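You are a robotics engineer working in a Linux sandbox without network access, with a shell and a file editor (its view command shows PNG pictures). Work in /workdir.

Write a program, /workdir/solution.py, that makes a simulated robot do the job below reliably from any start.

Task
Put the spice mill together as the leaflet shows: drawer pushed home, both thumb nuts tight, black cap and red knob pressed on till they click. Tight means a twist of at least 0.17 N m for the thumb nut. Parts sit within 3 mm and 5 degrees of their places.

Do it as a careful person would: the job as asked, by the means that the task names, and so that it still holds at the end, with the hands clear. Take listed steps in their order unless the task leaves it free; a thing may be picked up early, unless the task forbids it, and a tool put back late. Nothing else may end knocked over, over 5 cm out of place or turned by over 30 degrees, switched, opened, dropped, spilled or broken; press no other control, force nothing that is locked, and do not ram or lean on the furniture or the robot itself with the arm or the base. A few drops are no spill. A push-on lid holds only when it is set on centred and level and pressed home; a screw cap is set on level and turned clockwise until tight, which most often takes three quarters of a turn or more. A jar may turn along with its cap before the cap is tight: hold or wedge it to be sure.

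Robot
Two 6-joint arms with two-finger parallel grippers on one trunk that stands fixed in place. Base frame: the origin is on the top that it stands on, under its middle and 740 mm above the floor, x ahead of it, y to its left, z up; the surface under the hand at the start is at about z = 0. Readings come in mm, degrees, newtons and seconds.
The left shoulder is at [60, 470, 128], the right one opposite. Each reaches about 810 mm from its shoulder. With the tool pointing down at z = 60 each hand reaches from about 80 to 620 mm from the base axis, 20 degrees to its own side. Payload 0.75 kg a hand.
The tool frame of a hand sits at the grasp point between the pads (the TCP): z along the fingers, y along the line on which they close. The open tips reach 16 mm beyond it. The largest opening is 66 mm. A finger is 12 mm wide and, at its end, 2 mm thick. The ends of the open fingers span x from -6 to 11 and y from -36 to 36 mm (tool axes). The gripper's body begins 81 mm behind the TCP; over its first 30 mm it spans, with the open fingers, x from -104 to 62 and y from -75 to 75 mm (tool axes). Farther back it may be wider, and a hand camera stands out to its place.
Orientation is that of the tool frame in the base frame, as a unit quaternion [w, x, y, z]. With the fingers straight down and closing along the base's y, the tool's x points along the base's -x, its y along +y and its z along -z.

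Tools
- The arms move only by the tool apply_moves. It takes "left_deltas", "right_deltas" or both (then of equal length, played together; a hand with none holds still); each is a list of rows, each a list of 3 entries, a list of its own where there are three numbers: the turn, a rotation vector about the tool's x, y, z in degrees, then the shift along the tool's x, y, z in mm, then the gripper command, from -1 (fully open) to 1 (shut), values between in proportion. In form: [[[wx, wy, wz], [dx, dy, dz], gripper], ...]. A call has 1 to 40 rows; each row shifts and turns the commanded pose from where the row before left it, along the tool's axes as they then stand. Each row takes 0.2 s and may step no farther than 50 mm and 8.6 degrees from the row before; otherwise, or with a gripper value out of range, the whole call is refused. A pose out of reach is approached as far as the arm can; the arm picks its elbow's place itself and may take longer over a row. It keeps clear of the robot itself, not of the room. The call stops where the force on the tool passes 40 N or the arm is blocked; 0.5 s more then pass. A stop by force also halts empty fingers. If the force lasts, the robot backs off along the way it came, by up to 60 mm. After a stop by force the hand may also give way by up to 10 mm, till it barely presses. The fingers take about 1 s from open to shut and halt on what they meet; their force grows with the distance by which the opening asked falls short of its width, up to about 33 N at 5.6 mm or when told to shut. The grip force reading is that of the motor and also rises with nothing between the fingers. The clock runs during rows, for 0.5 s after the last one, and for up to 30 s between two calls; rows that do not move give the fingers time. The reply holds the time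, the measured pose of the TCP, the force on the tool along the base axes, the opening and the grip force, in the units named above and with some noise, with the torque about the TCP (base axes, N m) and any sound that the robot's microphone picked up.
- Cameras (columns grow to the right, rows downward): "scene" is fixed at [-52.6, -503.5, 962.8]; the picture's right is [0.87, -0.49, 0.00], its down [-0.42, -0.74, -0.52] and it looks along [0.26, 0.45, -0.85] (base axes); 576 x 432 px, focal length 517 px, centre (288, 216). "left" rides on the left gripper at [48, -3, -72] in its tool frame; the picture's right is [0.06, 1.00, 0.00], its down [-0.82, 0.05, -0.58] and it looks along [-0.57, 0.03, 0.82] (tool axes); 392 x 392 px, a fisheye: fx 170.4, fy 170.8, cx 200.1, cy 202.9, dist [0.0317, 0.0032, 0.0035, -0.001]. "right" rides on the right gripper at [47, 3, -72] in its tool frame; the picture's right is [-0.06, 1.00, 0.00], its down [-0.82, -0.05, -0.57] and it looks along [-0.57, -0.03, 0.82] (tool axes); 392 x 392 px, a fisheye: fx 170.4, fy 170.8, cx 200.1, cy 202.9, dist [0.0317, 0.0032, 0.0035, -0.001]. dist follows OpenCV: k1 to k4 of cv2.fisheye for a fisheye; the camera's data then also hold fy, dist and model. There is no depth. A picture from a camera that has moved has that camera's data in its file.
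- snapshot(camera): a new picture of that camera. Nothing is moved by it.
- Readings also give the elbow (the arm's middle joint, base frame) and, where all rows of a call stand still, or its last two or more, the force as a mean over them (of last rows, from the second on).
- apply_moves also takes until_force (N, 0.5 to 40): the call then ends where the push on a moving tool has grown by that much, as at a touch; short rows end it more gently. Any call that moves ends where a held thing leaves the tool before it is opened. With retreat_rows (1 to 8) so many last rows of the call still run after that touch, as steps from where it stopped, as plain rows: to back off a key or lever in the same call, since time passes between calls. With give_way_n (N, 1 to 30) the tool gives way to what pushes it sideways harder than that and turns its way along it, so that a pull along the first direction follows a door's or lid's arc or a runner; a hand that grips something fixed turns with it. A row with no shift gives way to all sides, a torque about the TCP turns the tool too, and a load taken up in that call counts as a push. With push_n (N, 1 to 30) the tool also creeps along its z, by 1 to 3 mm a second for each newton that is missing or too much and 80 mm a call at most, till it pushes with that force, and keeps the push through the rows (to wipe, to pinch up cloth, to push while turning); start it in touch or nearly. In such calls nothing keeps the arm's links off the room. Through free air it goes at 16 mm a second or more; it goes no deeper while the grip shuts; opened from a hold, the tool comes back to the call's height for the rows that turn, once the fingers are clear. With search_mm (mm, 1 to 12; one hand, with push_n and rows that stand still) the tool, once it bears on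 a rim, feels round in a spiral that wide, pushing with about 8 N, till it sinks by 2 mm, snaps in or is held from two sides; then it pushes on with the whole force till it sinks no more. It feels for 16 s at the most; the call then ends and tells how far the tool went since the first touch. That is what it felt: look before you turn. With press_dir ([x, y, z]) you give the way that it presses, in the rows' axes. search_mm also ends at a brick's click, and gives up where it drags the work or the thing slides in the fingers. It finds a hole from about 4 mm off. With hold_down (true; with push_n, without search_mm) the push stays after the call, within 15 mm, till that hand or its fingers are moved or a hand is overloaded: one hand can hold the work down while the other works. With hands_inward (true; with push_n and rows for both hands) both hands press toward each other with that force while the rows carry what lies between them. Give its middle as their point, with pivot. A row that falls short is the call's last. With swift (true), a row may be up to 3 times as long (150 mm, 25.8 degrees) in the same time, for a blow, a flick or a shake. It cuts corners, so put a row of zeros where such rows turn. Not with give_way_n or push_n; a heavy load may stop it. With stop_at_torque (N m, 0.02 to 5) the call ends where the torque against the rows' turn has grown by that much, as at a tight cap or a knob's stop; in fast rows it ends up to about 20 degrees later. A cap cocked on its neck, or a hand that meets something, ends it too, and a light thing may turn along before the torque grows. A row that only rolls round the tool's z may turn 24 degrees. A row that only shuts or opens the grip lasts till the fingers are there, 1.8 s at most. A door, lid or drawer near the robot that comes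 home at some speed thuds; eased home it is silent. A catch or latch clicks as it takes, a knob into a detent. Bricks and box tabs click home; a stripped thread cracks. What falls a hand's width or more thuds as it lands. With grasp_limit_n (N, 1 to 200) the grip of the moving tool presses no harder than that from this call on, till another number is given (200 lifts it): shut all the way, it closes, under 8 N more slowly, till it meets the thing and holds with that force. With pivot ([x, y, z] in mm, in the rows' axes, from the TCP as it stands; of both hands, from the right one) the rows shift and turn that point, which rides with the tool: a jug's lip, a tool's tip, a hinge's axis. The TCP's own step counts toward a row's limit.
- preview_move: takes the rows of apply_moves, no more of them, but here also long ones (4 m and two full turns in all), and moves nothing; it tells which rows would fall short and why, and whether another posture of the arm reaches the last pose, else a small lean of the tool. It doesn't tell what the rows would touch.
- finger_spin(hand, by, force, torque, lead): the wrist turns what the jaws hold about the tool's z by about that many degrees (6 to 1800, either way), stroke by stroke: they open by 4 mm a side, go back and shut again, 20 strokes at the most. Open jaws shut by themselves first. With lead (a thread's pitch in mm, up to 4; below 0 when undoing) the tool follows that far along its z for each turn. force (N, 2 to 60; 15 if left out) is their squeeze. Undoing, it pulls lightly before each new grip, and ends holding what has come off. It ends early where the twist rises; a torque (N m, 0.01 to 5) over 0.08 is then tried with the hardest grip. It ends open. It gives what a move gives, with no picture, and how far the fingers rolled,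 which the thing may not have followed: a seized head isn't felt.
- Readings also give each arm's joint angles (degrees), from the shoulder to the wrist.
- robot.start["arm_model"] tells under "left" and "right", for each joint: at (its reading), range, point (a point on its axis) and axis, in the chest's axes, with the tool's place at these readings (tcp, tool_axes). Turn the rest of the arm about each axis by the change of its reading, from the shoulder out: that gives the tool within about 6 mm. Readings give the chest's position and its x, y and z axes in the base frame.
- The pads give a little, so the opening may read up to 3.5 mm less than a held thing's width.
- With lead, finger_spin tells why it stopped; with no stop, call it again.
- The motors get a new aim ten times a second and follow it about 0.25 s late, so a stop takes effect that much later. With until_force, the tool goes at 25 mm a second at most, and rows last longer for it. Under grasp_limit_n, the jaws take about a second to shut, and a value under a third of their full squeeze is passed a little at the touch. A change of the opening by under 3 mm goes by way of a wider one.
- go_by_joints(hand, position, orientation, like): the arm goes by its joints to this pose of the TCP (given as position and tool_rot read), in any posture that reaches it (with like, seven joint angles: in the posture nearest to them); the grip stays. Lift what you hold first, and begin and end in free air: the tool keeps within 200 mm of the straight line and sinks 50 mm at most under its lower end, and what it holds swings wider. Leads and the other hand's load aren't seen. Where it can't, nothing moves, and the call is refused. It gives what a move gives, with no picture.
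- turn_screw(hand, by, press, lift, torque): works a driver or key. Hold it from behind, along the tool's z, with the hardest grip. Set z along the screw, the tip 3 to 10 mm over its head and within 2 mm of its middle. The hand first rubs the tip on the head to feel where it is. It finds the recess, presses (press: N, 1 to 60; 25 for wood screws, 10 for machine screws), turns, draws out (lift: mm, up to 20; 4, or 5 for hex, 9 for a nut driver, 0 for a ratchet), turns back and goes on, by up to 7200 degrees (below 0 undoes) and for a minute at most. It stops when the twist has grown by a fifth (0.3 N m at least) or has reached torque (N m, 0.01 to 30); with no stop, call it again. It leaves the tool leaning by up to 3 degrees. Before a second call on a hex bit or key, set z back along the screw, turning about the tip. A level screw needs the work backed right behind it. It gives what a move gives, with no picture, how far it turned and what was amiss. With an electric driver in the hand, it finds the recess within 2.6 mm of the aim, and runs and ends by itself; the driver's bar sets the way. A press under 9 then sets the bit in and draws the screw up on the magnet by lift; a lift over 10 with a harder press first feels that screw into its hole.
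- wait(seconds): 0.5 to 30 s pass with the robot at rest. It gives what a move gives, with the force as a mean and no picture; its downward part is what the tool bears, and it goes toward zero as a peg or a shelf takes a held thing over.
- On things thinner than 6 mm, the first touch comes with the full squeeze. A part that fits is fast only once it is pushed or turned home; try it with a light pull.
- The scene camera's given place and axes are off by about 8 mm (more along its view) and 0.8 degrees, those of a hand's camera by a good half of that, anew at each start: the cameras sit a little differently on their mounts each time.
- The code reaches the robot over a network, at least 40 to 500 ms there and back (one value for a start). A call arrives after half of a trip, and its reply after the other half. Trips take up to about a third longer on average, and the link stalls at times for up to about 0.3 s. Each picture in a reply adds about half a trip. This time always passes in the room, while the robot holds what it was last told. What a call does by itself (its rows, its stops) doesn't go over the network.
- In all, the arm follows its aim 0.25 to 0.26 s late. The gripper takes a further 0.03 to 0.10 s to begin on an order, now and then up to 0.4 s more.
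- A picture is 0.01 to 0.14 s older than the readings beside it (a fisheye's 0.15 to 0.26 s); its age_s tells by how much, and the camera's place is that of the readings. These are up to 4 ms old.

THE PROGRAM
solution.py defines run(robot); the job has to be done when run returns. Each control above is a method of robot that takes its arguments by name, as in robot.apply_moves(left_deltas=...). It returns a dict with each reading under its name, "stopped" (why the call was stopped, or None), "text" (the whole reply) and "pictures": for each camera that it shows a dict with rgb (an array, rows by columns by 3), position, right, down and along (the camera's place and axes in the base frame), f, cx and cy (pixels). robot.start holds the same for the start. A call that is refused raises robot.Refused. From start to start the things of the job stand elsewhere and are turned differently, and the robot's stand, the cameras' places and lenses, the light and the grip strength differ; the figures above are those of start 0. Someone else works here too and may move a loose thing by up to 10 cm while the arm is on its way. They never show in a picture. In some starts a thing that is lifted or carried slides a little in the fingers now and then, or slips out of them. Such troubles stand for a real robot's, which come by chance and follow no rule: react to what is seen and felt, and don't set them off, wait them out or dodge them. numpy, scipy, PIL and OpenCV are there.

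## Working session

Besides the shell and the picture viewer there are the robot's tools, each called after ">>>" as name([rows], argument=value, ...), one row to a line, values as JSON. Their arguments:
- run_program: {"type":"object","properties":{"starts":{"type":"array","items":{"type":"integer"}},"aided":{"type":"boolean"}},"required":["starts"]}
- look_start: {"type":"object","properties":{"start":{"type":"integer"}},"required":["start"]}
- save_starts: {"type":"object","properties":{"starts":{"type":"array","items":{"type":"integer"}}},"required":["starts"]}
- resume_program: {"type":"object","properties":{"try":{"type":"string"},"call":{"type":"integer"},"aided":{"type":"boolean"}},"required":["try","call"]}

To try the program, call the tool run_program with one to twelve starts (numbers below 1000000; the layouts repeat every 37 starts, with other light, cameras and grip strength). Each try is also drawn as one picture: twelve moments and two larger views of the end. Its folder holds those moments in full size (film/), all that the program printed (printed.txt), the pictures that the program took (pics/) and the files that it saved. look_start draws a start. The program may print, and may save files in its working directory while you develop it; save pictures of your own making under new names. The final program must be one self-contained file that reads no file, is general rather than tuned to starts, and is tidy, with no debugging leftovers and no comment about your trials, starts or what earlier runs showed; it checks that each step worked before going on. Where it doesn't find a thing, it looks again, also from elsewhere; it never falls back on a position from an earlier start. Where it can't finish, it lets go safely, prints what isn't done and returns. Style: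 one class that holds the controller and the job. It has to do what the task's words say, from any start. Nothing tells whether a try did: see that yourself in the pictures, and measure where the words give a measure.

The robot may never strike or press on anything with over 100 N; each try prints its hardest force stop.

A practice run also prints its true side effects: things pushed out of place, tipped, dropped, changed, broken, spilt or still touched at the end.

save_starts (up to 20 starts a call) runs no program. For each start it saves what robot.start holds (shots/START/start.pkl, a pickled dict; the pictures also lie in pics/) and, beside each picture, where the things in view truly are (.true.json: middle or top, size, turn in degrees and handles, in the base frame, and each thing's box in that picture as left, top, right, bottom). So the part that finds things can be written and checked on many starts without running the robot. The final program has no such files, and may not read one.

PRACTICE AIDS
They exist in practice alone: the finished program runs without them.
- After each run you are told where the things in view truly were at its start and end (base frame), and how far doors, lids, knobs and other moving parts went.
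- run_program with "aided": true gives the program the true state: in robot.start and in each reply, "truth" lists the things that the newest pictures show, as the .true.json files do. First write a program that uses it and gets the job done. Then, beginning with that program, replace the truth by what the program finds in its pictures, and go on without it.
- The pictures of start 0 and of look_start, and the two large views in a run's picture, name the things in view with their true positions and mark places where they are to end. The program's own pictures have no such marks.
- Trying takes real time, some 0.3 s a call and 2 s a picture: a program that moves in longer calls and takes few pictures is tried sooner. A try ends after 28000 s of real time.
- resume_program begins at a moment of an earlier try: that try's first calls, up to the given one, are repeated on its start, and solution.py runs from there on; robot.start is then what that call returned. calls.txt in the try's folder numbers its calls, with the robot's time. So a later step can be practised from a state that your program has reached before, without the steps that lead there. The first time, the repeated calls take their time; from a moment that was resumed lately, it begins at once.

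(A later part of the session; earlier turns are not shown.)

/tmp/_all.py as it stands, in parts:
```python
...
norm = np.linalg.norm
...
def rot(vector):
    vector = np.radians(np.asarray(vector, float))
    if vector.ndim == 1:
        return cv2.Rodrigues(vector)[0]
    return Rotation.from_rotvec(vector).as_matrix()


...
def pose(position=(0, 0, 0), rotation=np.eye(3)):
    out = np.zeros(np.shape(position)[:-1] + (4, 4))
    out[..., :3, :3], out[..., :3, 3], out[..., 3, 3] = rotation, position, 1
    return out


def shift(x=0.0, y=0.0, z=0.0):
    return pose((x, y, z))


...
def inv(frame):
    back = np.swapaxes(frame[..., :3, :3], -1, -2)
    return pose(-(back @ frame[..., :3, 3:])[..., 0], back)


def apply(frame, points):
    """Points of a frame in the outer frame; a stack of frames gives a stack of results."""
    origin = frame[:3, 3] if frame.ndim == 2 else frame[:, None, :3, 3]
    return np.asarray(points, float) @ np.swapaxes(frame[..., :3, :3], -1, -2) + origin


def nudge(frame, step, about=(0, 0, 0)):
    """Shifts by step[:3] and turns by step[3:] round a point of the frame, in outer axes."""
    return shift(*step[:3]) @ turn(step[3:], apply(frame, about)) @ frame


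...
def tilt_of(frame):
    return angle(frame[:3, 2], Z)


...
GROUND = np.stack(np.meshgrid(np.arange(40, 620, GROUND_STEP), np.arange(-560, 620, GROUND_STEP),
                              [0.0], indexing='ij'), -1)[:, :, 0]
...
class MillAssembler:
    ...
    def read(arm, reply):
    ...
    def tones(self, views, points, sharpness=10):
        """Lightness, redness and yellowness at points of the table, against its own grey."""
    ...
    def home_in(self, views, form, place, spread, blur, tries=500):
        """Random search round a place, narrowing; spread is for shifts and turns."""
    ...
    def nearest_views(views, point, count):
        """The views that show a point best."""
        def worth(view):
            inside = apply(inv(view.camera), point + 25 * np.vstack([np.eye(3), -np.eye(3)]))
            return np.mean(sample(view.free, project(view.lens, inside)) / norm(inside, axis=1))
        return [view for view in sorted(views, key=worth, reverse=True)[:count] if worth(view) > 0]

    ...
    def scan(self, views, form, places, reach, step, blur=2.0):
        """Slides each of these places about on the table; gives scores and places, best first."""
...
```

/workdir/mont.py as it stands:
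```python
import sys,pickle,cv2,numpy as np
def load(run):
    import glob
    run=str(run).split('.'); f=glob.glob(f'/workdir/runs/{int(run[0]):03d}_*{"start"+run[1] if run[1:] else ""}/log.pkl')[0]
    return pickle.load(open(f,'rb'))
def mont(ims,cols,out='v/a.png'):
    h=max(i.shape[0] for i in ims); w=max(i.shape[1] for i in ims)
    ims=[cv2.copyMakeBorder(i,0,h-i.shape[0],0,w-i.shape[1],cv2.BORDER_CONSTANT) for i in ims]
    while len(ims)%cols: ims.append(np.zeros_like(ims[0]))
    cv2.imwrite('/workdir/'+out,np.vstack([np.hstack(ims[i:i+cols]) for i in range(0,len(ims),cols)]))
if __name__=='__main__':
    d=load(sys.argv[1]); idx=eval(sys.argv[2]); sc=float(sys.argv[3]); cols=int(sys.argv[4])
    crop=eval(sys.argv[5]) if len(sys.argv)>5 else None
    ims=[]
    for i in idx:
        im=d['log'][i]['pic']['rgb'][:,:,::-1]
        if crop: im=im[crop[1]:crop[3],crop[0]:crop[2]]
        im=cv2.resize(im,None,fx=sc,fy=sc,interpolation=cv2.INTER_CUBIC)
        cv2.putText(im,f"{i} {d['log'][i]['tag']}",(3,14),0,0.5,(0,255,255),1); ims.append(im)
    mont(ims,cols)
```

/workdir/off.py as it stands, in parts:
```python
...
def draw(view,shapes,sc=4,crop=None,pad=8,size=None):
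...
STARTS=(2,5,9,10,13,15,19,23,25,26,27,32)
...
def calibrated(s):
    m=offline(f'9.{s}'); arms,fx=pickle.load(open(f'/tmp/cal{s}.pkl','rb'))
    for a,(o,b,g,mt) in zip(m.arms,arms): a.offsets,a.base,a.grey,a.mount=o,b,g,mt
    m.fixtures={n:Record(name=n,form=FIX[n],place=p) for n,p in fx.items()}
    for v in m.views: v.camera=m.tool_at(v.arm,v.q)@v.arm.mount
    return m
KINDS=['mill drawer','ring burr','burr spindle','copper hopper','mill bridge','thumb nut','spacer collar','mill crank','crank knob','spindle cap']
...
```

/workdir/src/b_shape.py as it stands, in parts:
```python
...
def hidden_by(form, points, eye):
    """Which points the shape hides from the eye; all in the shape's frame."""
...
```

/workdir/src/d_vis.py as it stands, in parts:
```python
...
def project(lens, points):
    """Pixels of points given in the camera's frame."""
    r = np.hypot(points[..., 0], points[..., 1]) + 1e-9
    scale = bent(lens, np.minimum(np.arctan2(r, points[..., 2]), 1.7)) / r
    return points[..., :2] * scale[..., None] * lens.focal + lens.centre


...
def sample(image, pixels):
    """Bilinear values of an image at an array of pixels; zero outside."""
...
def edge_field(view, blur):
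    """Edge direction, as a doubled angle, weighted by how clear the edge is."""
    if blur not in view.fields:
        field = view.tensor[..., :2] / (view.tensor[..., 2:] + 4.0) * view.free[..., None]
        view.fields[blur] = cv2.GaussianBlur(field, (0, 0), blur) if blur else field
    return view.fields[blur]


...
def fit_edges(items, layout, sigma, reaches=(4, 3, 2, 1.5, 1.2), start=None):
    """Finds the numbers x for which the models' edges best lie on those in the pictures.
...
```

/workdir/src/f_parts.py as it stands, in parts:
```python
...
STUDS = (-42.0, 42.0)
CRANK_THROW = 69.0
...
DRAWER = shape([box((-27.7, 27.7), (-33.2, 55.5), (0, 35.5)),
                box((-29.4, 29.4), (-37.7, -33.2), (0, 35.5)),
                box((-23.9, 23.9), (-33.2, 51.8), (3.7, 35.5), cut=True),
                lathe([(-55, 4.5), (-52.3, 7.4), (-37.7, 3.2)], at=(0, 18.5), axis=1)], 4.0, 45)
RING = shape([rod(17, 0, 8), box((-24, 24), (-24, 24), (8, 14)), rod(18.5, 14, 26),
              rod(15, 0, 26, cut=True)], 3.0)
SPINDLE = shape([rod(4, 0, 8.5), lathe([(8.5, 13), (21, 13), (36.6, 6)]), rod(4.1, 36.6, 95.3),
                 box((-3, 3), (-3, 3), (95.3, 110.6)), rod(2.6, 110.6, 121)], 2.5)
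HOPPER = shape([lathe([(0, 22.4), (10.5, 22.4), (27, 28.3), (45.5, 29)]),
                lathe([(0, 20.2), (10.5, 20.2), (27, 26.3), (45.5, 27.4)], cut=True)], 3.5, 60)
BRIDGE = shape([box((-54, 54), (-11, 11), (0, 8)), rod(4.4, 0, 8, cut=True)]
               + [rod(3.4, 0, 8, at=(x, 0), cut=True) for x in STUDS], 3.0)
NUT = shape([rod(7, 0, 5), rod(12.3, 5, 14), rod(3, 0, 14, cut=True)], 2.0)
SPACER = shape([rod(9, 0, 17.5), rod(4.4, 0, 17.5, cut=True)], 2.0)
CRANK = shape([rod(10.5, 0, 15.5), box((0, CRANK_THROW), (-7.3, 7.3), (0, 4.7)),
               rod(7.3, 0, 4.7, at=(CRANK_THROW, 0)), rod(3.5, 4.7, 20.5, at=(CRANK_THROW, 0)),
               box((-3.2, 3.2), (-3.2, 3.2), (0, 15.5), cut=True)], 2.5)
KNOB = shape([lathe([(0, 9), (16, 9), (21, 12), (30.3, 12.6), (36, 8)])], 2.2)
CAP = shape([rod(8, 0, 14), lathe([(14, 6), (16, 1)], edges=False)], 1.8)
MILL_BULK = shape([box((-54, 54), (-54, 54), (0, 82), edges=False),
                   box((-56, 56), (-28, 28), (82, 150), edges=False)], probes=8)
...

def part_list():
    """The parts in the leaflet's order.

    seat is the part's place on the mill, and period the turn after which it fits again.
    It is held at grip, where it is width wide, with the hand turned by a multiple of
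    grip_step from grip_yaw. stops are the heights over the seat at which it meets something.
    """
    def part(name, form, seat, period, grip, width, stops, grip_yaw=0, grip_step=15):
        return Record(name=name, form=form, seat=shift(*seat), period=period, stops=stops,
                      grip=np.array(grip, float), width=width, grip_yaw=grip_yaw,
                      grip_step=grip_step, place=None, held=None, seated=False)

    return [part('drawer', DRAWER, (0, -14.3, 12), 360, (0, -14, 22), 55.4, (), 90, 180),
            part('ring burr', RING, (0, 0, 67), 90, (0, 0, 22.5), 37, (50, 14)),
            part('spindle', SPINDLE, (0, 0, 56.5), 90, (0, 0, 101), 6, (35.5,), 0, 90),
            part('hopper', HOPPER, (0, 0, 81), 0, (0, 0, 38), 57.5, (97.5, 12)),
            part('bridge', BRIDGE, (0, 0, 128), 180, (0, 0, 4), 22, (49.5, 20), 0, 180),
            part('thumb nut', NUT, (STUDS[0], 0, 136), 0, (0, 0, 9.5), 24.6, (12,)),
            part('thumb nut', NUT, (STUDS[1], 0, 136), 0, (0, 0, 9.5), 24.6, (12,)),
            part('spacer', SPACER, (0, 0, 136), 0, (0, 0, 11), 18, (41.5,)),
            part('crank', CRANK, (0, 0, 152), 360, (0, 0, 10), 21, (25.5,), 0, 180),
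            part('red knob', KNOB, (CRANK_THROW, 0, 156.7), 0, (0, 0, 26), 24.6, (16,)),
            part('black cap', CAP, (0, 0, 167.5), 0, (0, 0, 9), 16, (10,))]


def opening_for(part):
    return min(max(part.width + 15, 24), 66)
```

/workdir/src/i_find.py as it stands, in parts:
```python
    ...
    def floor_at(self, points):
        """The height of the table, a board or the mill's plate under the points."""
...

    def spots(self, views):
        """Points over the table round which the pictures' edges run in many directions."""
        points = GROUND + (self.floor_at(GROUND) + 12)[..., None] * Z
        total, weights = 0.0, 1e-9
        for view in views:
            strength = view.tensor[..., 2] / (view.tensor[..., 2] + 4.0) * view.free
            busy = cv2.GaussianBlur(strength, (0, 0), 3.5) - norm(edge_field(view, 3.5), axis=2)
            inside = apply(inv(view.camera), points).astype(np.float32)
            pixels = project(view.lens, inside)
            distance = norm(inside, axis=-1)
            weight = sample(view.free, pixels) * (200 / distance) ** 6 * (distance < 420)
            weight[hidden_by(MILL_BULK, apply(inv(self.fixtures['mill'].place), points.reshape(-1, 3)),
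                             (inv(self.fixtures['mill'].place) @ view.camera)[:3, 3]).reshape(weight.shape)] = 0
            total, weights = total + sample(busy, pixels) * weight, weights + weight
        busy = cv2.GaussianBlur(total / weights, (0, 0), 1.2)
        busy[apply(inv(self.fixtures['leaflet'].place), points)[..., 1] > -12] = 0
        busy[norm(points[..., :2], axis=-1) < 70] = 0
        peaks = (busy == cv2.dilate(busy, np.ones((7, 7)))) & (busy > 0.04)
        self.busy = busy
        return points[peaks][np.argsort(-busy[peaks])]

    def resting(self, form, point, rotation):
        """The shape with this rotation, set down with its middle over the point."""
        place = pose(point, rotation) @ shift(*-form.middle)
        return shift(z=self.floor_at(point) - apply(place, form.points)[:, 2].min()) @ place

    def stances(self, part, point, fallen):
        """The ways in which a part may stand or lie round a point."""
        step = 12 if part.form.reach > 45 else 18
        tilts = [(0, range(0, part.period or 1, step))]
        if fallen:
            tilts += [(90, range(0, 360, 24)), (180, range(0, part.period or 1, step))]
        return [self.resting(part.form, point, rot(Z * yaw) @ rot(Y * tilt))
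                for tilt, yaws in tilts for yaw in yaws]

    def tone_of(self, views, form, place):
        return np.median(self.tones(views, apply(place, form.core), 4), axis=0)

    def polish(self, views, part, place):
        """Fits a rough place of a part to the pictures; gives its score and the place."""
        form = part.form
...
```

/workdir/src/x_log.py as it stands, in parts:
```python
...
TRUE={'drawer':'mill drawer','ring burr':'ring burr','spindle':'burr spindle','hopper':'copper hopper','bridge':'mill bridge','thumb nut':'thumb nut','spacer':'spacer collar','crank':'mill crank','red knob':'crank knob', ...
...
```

```bash
cd /workdir && python3 - <<'EOF'
import re
p='src/f_parts.py'; s=open(p).read()
s=s[:s.index('def part_list')]+'''def part_list():
    """The parts in the leaflet's order.

    tone is the part's lightness, redness and yellowness against the table. seat is its place on
    the mill, and period the turn after which it fits again. It is held at grip, where it is width
    wide, with the hand turned by a multiple of grip_step from grip_yaw. stops are the heights
    over the seat at which it meets something.
    """
    def part(name, form, tone, seat, period, grip, width, stops, grip_yaw=0, grip_step=15):
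        return Record(name=name, form=form, tone=tone, seat=shift(*seat), period=period,
                      stops=stops, grip=np.array(grip, float), width=width, grip_yaw=grip_yaw,
                      grip_step=grip_step, place=None, held=None, seated=False)

    brass = (0.8, 0.09, 0.55)
    return [
        part('drawer', DRAWER, (0.88, 0.12, 0.24), (0, -14.3, 12), 360, (0, -14, 22), 55.4, (),
             90, 180),
        part('ring burr', RING, (0.72, 0.01, 0), (0, 0, 67), 90, (0, 0, 22.5), 37, (50, 14)),
        part('spindle', SPINDLE, (0.5, 0.09, 0.2), (0, 0, 56.5), 90, (0, 0, 101), 6, (35.5,), 0, 90),
        part('hopper', HOPPER, (0.45, 0.27, 0.45), (0, 0, 81), 0, (0, 0, 38), 57.5, (97.5, 12)),
        part('bridge', BRIDGE, (0.47, 0.01, 0), (0, 0, 128), 180, (0, 0, 4), 22, (49.5, 20), 0, 180),
        part('thumb nut', NUT, brass, (STUDS[0], 0, 136), 0, (0, 0, 9.5), 24.6, (12,)),
        part('thumb nut', NUT, brass, (STUDS[1], 0, 136), 0, (0, 0, 9.5), 24.6, (12,)),
        part('spacer', SPACER, (1.3, 0.01, 0), (0, 0, 136), 0, (0, 0, 11), 18, (41.5,)),
        part('crank', CRANK, (0.9, 0.01, 0), (0, 0, 152), 360, (0, 0, 10), 21, (25.5,), 0, 180),
        part('red knob', KNOB, (0.67, 0.5, 0.18), (CRANK_THROW, 0, 156.7), 0, (0, 0, 26), 24.6, (16,)),
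        part('black cap', CAP, (0.42, 0.01, 0), (0, 0, 167.5), 0, (0, 0, 9), 16, (10,))]


def opening_for(part):
    return min(max(part.width + 15, 24), 66)


def off_colour(part, tones):
    """How unlike the part's colour these tones are; about 1 is usual for the part itself."""
    light, red, yellow = part.tone
    return ((np.log(tones[..., 0] / light) / 0.35) ** 2 + ((tones[..., 1] - red) / 0.08) ** 2
            + ((tones[..., 2] - yellow) / (0.07 + 0.35 * yellow)) ** 2)
'''
open(p,'w').write(s)
p='src/i_find.py'; s=open(p).read()
s=s[:s.index('    def spots')]+'''    def spots(self, views):
        """Points over the table round which the pictures' edges run in many directions."""
        points = GROUND + (self.floor_at(GROUND) + 12)[..., None] * Z
        mill = inv(self.fixtures['mill'].place)
        total, weights = 0.0, 1e-9
        for view in views:
            strength = view.tensor[..., 2] / (view.tensor[..., 2] + 4.0) * view.free
            busy = cv2.GaussianBlur(strength, (0, 0), 3.5) - norm(edge_field(view, 3.5), axis=2)
            inside = apply(inv(view.camera), points).astype(np.float32)
            pixels, distance = project(view.lens, inside), norm(inside, axis=-1)
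            weight = sample(view.free, pixels) * (200 / distance) ** 6 * (distance < 420)
            weight[weight > 0] *= ~hidden_by(MILL_BULK, apply(mill, points[weight > 0]),
                                             (mill @ view.camera)[:3, 3])
            total, weights = total + sample(busy, pixels) * weight, weights + weight
        busy = cv2.GaussianBlur(total / weights, (0, 0), 1.2)
        busy[apply(inv(self.fixtures['leaflet'].place), points)[..., 1] > -12] = 0
        busy[norm(points[..., :2], axis=-1) < 70] = 0
        peaks = (busy == cv2.dilate(busy, np.ones((7, 7)))) & (busy > 0.1)
        return points[peaks][np.argsort(-busy[peaks])][:80]

    def resting(self, form, point, rotation):
        """The shape with this rotation, set down with its middle over the point."""
        place = pose(point, rotation) @ shift(*-form.middle)
        return shift(z=self.floor_at(point) - apply(place, form.points)[:, 2].min()) @ place

    def stances(self, part, point, fallen):
        """The ways in which a part may stand or lie round a point."""
        step = 12 if part.form.reach > 45 else 18
        tilts = [(0, range(0, part.period or 1, step))]
        if fallen:
            tilts += [(90, range(0, 360, 24)), (180, range(0, part.period or 1, step))]
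        return [self.resting(part.form, point, rot(Z * yaw) @ rot(Y * tilt))
                for tilt, yaws in tilts for yaw in yaws]

    def merit(self, views, part, score, place):
        """A fit's score, less what the colour inside its outline speaks against it."""
        tone = np.median(self.tones(views, apply(place, part.form.core), 4), axis=0)
        return score - 0.015 * min(off_colour(part, tone), 25)

    def polish(self, views, part, place):
        """Fits a rough place of a part to the pictures; gives its merit and the place."""
        form = part.form
        place, _ = self.home_in(views, form, place, np.array([3, 3, 4, 9, 9, 6]), 2.0, 400)
        backs = [inv(view.camera) for view in views]
        found = fit_edges([(view, form, ()) for view in views],
                          lambda x: [back @ nudge(place, x, form.middle) for back in backs],
                          (4, 4, 3, 8, 8, 8), (2.5, 2, 1.5))
        place = nudge(place, found.x, form.middle)
        return self.merit(views, part, found.score, place), place

    def is_taken(self, point, part):
        """Whether another part is known to lie at this point."""
        for other in self.parts:
            if other is not part and other.place is not None and not other.seated:
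                inside = apply(inv(other.place), point)
                if np.all((inside > other.form.low - 6) & (inside < other.form.high + 6)):
                    return True
        return False

    def search(self, part, views, spots):
        """The place near one of the spots that looks most like the part, with its merit."""
        form, leads = part.form, []
        patch = np.stack(np.meshgrid(*[np.arange(-12, 13, 4)] * 2, [0]), -1).reshape(-1, 3)
        for spot in spots:
            near = self.nearest_views(views, spot, 3)
            if not near or self.is_taken(spot, part):
                continue
            if off_colour(part, self.tones(near, spot + patch, 4)).min() < 4:
                wide = form.reach > 40
                found = self.scan(near, form, self.stances(part, spot, not part.period),
                                  36 if wide else 15, 4.5 if wide else 3)
                leads += [(self.merit(near, part, score, place), place, near)
                          for score, place in found[:2]]
        leads.sort(key=lambda lead: -lead[0])
        found = [self.polish(near, part, place) for _, place, near in leads[:8]]
        found = [(merit, place) for merit, place in found
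                 if not self.is_taken(apply(place, form.middle), part)]
        self.found=sorted(found, key=lambda entry: -entry[0])
        return max(found, key=lambda entry: entry[0], default=(0, None))
'''
open(p,'w').write(s)
EOF
cat > d4.py <<'EOF'
from off import *
for s in (map(int,sys.argv[1:]) if sys.argv[1:] else STARTS):
    m=calibrated(s); t0=time.time(); sp=m.spots(m.views); o=f'{s} n{len(sp)}:'
    for k in (3,4,0,1,8,9,5,6,7,10):
        p=m.parts[k]; t1=time.time()
        if k==8: m.parts[2].place=m.fixtures['works board'].place@shift(70,75,6)
        mer,pl=m.search(p,m.views,sp); p.place=pl
        ts=[t for t in m.truth if t['name']==TRUE[p.name]]
        d=lambda pl:min(norm((apply(pl,p.form.middle)-t['centre'])[:2]) for t in ts)
        if pl is None: o+=f' {p.name[:5]} NONE'; continue
        false=max([a for a,b in m.found if d(b)>25],default=0)
        o+=f" {p.name[:5]} {mer:.2f}/{false:.2f}"+(f' BAD{d(pl):.0f}' if d(pl)>14 else '')
    print(o,'%.0fs'%(time.time()-t0),flush=True)
EOF
(python3 d4.py 2 5 9 10 13 15 > /tmp/o1 &  python3 d4.py 19 23 25 26 27 32 > /tmp/o2; wait); cat /tmp/o1 /tmp/o2
```

```text
2 n80: hoppe 0.48/0.16 bridg 0.38/0.37 drawe 0.37/0.00 ring  0.28/0.18 crank 0.31/0.21 red k 0.43/0.00 thumb 0.37/0.11 thumb 0.21/0.12 BAD15 space 0.32/0.18 black 0.27/0.20 28s
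5 n78: hoppe 0.53/0.00 bridg 0.36/0.31 drawe 0.39/0.00 ring  0.42/0.08 crank 0.24/0.19 red k 0.26/0.00 thumb 0.21/0.15 thumb 0.15/0.15 BAD90 space 0.24/0.24 BAD498 black 0.37/0.18 32s
9 n74: hoppe 0.43/0.29 bridg 0.46/0.31 drawe 0.30/0.00 BAD23 ring  0.31/0.00 crank 0.31/0.19 red k 0.26/0.00 thumb 0.36/0.10 thumb 0.33/0.07 space 0.28/0.16 black 0.23/0.23 BAD160 29s
10 n80: hoppe 0.47/0.00 bridg 0.54/0.21 drawe 0.39/0.00 BAD17 ring  0.33/0.21 crank 0.18/0.18 BAD952 red k 0.40/0.00 thumb 0.45/0.16 thumb 0.16/0.16 BAD437 space 0.44/0.16 black 0.41/0.22 30s
13 n80: hoppe 0.35/0.00 bridg 0.34/0.34 BAD922 drawe 0.42/0.00 ring  0.38/0.10 crank 0.23/0.23 BAD813 red k 0.22/0.00 thumb 0.34/0.11 thumb 0.20/0.12 space 0.20/0.20 BAD64 black 0.28/0.17 28s
15 n80: hoppe 0.31/0.00 bridg 0.43/0.26 drawe 0.40/0.13 ring  0.38/0.10 crank 0.20/0.20 BAD545 red k 0.33/0.00 thumb 0.33/0.20 thumb 0.20/0.20 BAD176 space 0.29/0.19 black 0.32/0.20 28s
19 n80: hoppe 0.48/0.00 bridg 0.48/0.27 drawe 0.37/0.00 ring  0.33/0.13 crank 0.35/0.24 red k 0.40/0.00 thumb 0.49/0.15 thumb 0.37/0.17 space 0.46/0.23 black 0.38/0.23 30s
23 n80: hoppe 0.52/0.00 bridg 0.55/0.31 drawe 0.36/0.00 ring  0.39/0.00 crank 0.23/0.23 BAD212 red k 0.38/0.00 thumb 0.45/0.15 thumb 0.44/0.12 space 0.38/0.12 black 0.38/0.20 31s
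25 n68: hoppe 0.45/0.24 bridg 0.50/0.30 drawe 0.44/0.00 ring  0.37/0.10 crank 0.19/0.19 BAD390 red k 0.38/0.00 thumb 0.46/0.16 thumb 0.29/0.16 space 0.50/0.20 black 0.41/0.23 26s
26 n80: hoppe 0.44/0.00 bridg 0.54/0.35 drawe 0.44/0.00 ring  0.35/0.09 crank 0.32/0.32 BAD437 red k 0.42/0.00 thumb 0.45/0.09 thumb 0.35/0.13 space 0.51/0.19 black 0.42/0.15 28s
27 n80: hoppe 0.45/0.00 bridg 0.50/0.31 drawe 0.40/0.00 ring  0.31/0.09 crank 0.34/0.27 red k 0.37/0.00 thumb 0.47/0.15 thumb 0.46/0.14 space 0.51/0.22 black 0.37/0.21 28s
32 n73: hoppe 0.38/0.00 bridg 0.51/0.29 drawe 0.38/0.00 ring  0.42/0.14 crank 0.17/0.17 BAD414 red k 0.42/0.00 thumb 0.53/0.10 thumb 0.47/0.09 space 0.40/0.21 black 0.43/0.25 26s
```

```bash
cd /workdir && cat > d5.py <<'EOF'
from off import *
ims=[]
for s,k in eval(sys.argv[1]):
    m=calibrated(s); sp=m.spots(m.views); p=m.parts[k]
    ts=[t for t in m.truth if t['name']==TRUE[p.name]]; t=max(ts,key=lambda t:t['tilt']); c=np.array(t['centre'])
    d=norm((sp-c)[:,:2],axis=1); near=sp[d<50]
    mer,pl=m.search(p,m.views,near); vs=m.nearest_views(m.views,c,3)
    patch = np.stack(np.meshgrid(*[np.arange(-12, 13, 4)] * 2, [0]), -1).reshape(-1, 3)
    print(s,p.name,t['tilt'],'spots',np.flatnonzero(d<50),d[d<50].round(),[round(off_colour(p,m.tones(vs,q+patch,4)).min(),1) for q in near],'merit %.2f'%mer, None if pl is None else ((apply(pl,p.form.middle)-c).round(),round(tilt_of(pl)),np.median(m.tones(vs, apply(pl, p.form.core), 4), axis=0)))
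    for v in vs:
        u=project(v.lens,apply(inv(v.camera),c)).astype(int); h=int(p.form.reach*.7+12); u=np.clip(u,h,391-h)
        ims.append(draw(v,[] if pl is None else [(p.form,inv(v.camera)@pl)],crop=(u[0]-h,u[1]-h,u[0]+h,u[1]+h),size=220))
mont(ims,6)
EOF
python3 d5.py "[(10,8),(13,8),(15,8),(23,8),(25,8),(26,8),(32,8),(5,5),(10,5),(15,5),(5,7),(13,7)]"
```

```text
10 crank 0 spots [3 8] [36. 34.] [np.float64(0.0), np.float64(0.0)] merit 0.24 (array([ 1., -2.,  1.]), 7, array([0.86, 0.02, 0.02]))
13 crank 11 spots [ 2 13 28] [34. 36. 14.] [np.float64(0.0), np.float64(0.0), np.float64(0.0)] merit 0.14 (array([  6.,  -4., -25.]), 15, array([0.79, 0.02, 0.03]))
15 crank 0 spots [1 8] [27. 39.] [np.float64(0.0), np.float64(0.0)] merit 0.22 (array([ 7.,  3., -5.]), 6, array([0.83, 0.  , 0.01]))
23 crank 0 spots [3 9] [36. 37.] [np.float64(0.0), np.float64(0.0)] merit 0.22 (array([ 4.,  1., -8.]), 6, array([0.77, 0.01, 0.01]))
25 crank 0 spots [2 3 6] [40. 35. 37.] [np.float64(0.0), np.float64(0.0), np.float64(0.0)] merit 0.23 (array([-4.,  1.,  0.]), 2, array([0.64, 0.02, 0.03]))
26 crank 28 spots [ 2  5 54] [34. 36. 26.] [np.float64(0.2), np.float64(0.2), np.float64(1.3)] merit 0.27 (array([-2., -3.,  2.]), 25, array([0.66, 0.03, 0.03]))
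32 crank 0 spots [ 2  7 70] [33. 34. 44.] [np.float64(0.0), np.float64(0.0), np.float64(0.0)] merit 0.29 (array([-0., -0.,  1.]), 6, array([0.91, 0.01, 0.  ]))
5 thumb nut 90 spots [1] [11.] [np.float64(0.2)] merit 0.14 (array([ 10.,  -5., -11.]), 13, array([0.46, 0.11, 0.57]))
10 thumb nut 90 spots [ 0 48 55] [ 1. 41. 30.] [np.float64(0.3), np.float64(2.1), np.float64(2.1)] merit 0.15 (array([-1.,  5., -2.]), 15, array([0.8 , 0.05, 0.17]))
15 thumb nut 66 spots [2] [7.] [np.float64(0.4)] merit 0.15 (array([ 5.,  2., -0.]), 21, array([0.61, 0.12, 0.44]))
5 spacer 0 spots [0] [8.] [np.float64(0.2)] merit 0.36 (array([ 8., -3.,  6.]), 5, array([1.11, 0.03, 0.04]))
13 spacer 0 spots [1] [5.] [np.float64(0.1)] merit 0.15 (array([-3., -3.,  9.]), 93, array([1.34, 0.01, 0.02]))
```

View /workdir/v/a.png

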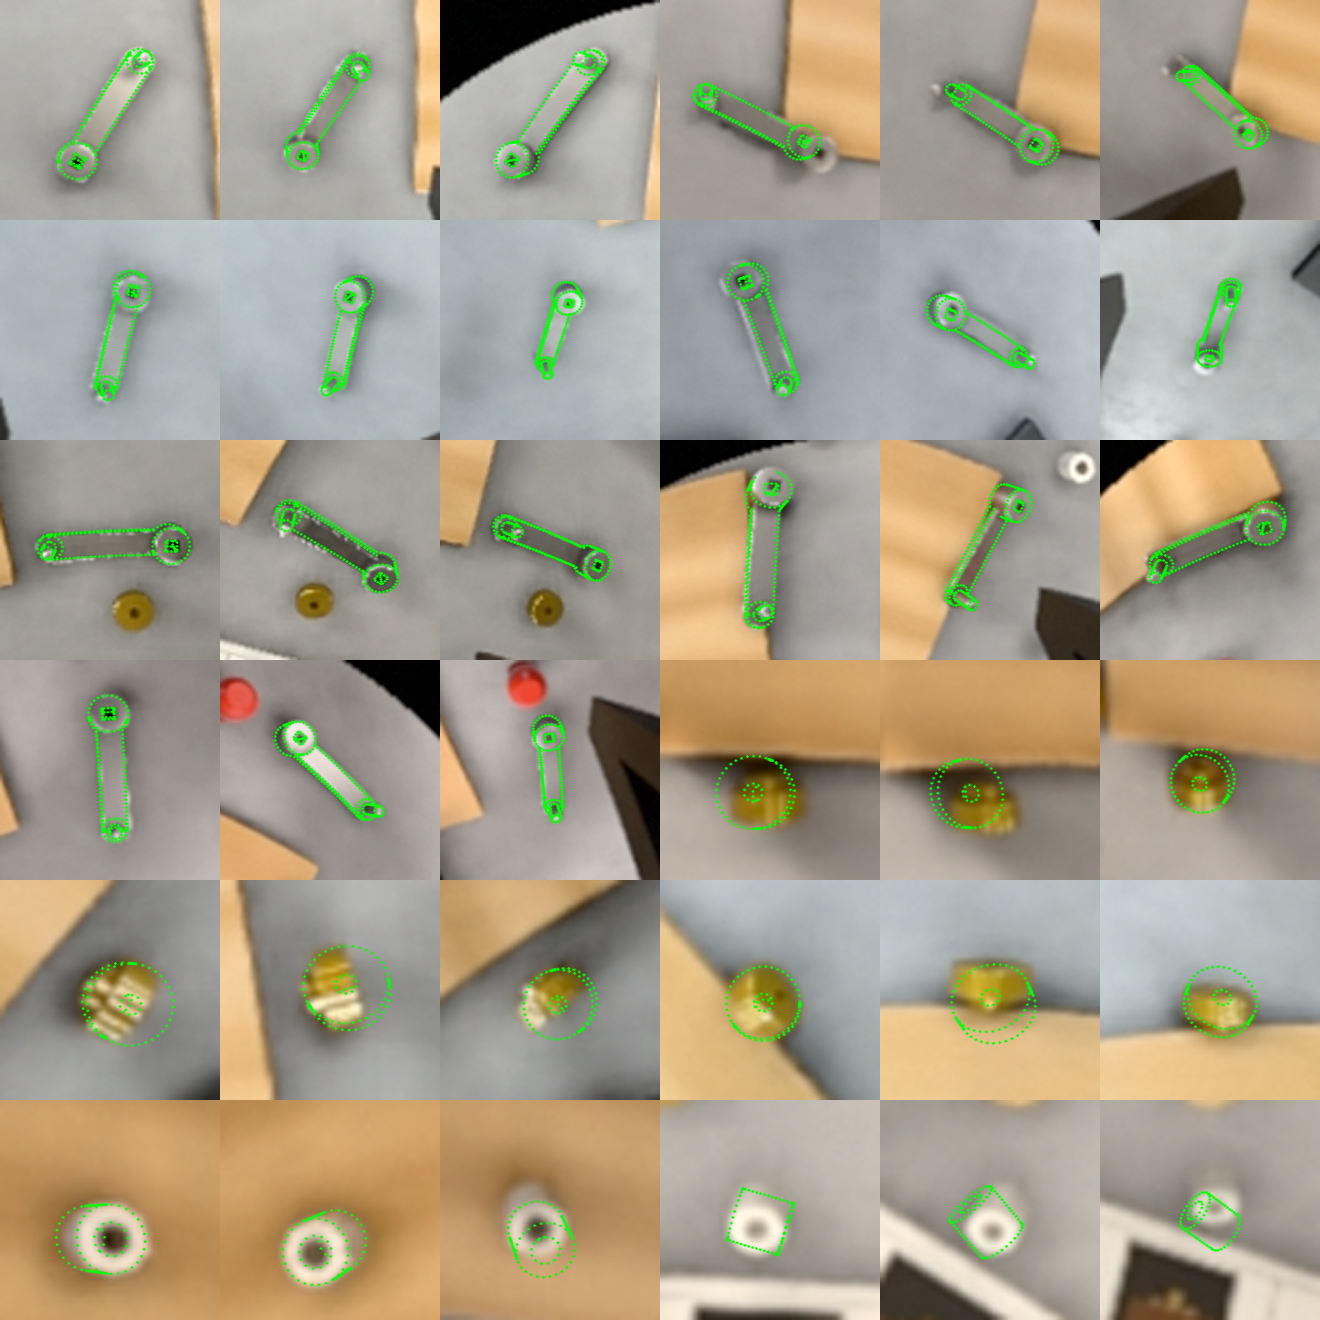

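```bash
cd /workdir && python3 - <<'EOF'
p='src/i_find.py'; s=open(p).read()
s=s.replace("""        return points[peaks][np.argsort(-busy[peaks])][:80]""","""        return sorted(zip(busy[peaks], points[peaks]), key=lambda spot: -spot[0])[:80]""")
open(p,'w').write(s)
EOF
cat > d6.py <<'EOF'
from off import *
for s in STARTS:
    m=calibrated(s); sp=m.spots(m.views); o=f'{s}:'
    for b,q in sp[:42]:
        lab=None
        for t in m.truth:
            if t['name'] in KINDS+['spice mill body']:
                l=apply(inv(pose(t['centre'],rot(Z*t['yaw']))),q)
                if np.all(np.abs(l[:2])<np.array(t['size'][:2])/2+10): lab=t['name'].split()[-1][:4]
        if lab is None:
            for n in('works board','crank board'):
                f=m.fixtures[n]; l=np.abs(apply(inv(f.place),q)[:2])-f.form.high[:2]
                if np.abs(l).max()<14: lab='+'
        o+=f" {lab or '(%d,%d)'%tuple(q[:2])}{b*100:.0f}"
    print(o)
EOF
python3 d6.py
```

```text
2: cran60 coll59 burr58 nut58 nut56 (403,337)56 knob54 draw54 hopp54 knob54 spin54 (238,304)52 brid50 hopp50 draw50 brid49 burr49 burr46 cran45 draw44 cap43 (214,619)43 (412,385)43 (217,604)42 brid41 draw39 draw38 (505,214)36 body36 burr35 body35 (442,193)35 +32 body31 body31 +28 body27 +27 (331,565)26 (40,-191)25 (520,-203)25 body24
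5: coll64 nut63 cap62 nut58 cran58 cran57 spin53 (352,376)52 (352,421)51 hopp50 hopp49 brid49 knob46 (181,-515)46 draw43 brid43 draw42 draw42 (448,292)40 burr39 brid38 draw38 draw38 body38 (250,469)38 burr37 burr37 burr36 burr36 hopp34 (301,-131)34 body34 body34 draw33 body33 +32 hopp32 +31 +30 (442,535)29 hopp29 (58,40)28
9: cran67 coll63 nut63 draw63 cran59 nut55 cap55 hopp54 brid52 spin51 (205,619)50 hopp47 brid47 brid46 body46 brid46 knob45 burr42 body40 draw38 (502,85)38 draw38 (511,304)37 brid37 (511,10)37 (511,-98)36 burr36 draw35 burr34 +32 burr32 body31 +30 hopp30 +30 +29 +29 draw27 body27 +26 draw26 (277,169)26
10: nut68 nut68 coll66 cran65 knob64 burr63 cap62 (259,187)61 cran58 (376,331)55 draw55 draw55 spin54 brid54 brid53 burr52 draw49 burr48 (211,619)48 brid47 (379,376)46 draw46 (493,238)43 hopp38 burr35 hopp34 (517,-179)34 body32 +32 +30 +30 +29 +29 (331,562)29 body29 +29 (469,244)29 body28 (424,196)28 draw28 hopp28 +28
13: nut66 coll61 cran57 cap53 draw53 nut53 brid51 hopp48 spin48 hopp48 brid45 (211,619)45 hopp45 cran44 draw44 brid44 burr44 burr43 (319,409)43 brid43 hopp41 knob41 burr40 +40 (217,598)39 brid37 burr37 draw35 cran34 body33 draw30 (505,223)29 body28 +27 (505,-191)27 body27 body26 +25 body25 body24 +24 draw24
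15: coll65 cran62 nut61 nut59 cap57 knob55 (190,619)55 (397,283)54 cran53 (394,328)50 spin49 (208,559)49 (208,619)48 hopp47 brid47 draw46 brid44 body44 burr43 (502,238)42 draw40 burr39 burr39 +39 brid39 hopp38 draw36 +36 hopp35 hopp35 (472,154)35 burr33 burr33 (172,568)33 burr33 (298,619)31 (517,-179)30 +29 body29 (40,-233)29 (289,589)29 +29
19: draw70 coll70 nut65 cran61 cran60 (352,379)59 knob59 cap57 spin56 nut54 burr51 brid50 hopp48 brid47 hopp45 burr45 (166,-518)45 (358,421)45 draw44 burr43 brid39 hopp39 body37 hopp36 draw35 (313,235)35 draw35 hopp35 burr34 (373,541)34 (460,283)33 (277,616)31 +30 body30 +28 +28 +28 +28 +28 +27 (466,-137)27 +26
23: draw67 cap63 nut61 cran61 nut56 spin56 coll55 (190,610)54 knob52 cran51 brid50 (205,619)49 coll49 (379,292)49 (208,562)48 brid48 (484,199)48 draw45 (379,337)45 (466,202)44 body43 brid43 burr40 draw39 burr39 (220,187)37 body37 (502,-218)37 burr36 +36 burr36 (217,541)36 draw35 burr35 hopp35 +34 hopp34 burr34 (172,571)34 +34 +33 (289,592)29
25: coll69 nut65 nut65 cran63 burr60 cap59 cran59 brid58 knob54 draw54 draw51 brid50 spin49 burr48 brid47 brid47 (550,-560)43 +42 (478,181)41 (211,607)41 brid41 hopp38 draw37 draw36 body35 +35 body34 hopp34 (520,-236)33 body32 +30 body29 +28 (322,565)28 +27 body23 (331,-164)22 (337,604)21 (265,409)21 (349,-353)21 (220,568)20 (493,-560)19
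26: draw70 coll69 cran68 nut63 cap58 cran57 nut57 knob54 (376,340)54 spin54 (376,385)51 brid50 brid49 draw47 (208,619)46 burr43 brid42 burr42 draw42 (490,214)40 burr40 draw40 +39 (217,601)38 (517,-200)37 burr36 draw34 body34 hopp32 +30 (334,331)30 body30 hopp30 +30 (328,562)29 +29 +29 body28 +28 brid26 +26 body26
27: cran63 coll60 nut60 knob58 cran57 (277,394)57 cap56 burr56 spin56 nut56 draw55 (280,436)51 brid51 draw50 burr50 brid49 burr49 hopp49 cran48 draw47 hopp46 (169,502)45 (166,-515)44 brid43 draw42 burr41 draw41 (229,619)38 hopp37 hopp37 hopp36 (118,367)36 hopp35 (118,415)34 (385,337)33 +32 body32 (202,-524)31 burr30 body30 +29 (241,484)28
32: draw72 coll64 cran64 nut61 cap61 nut60 draw55 cran54 spin54 draw52 brid51 brid51 knob50 draw49 brid47 brid45 draw43 +43 (169,-515)43 brid42 hopp42 hopp42 (160,517)40 (166,421)39 burr38 +36 body36 burr34 hopp34 (448,328)33 burr33 +32 +30 +30 +30 burr29 (451,-89)28 (274,259)28 burr28 body27 body27 (268,619)27
```

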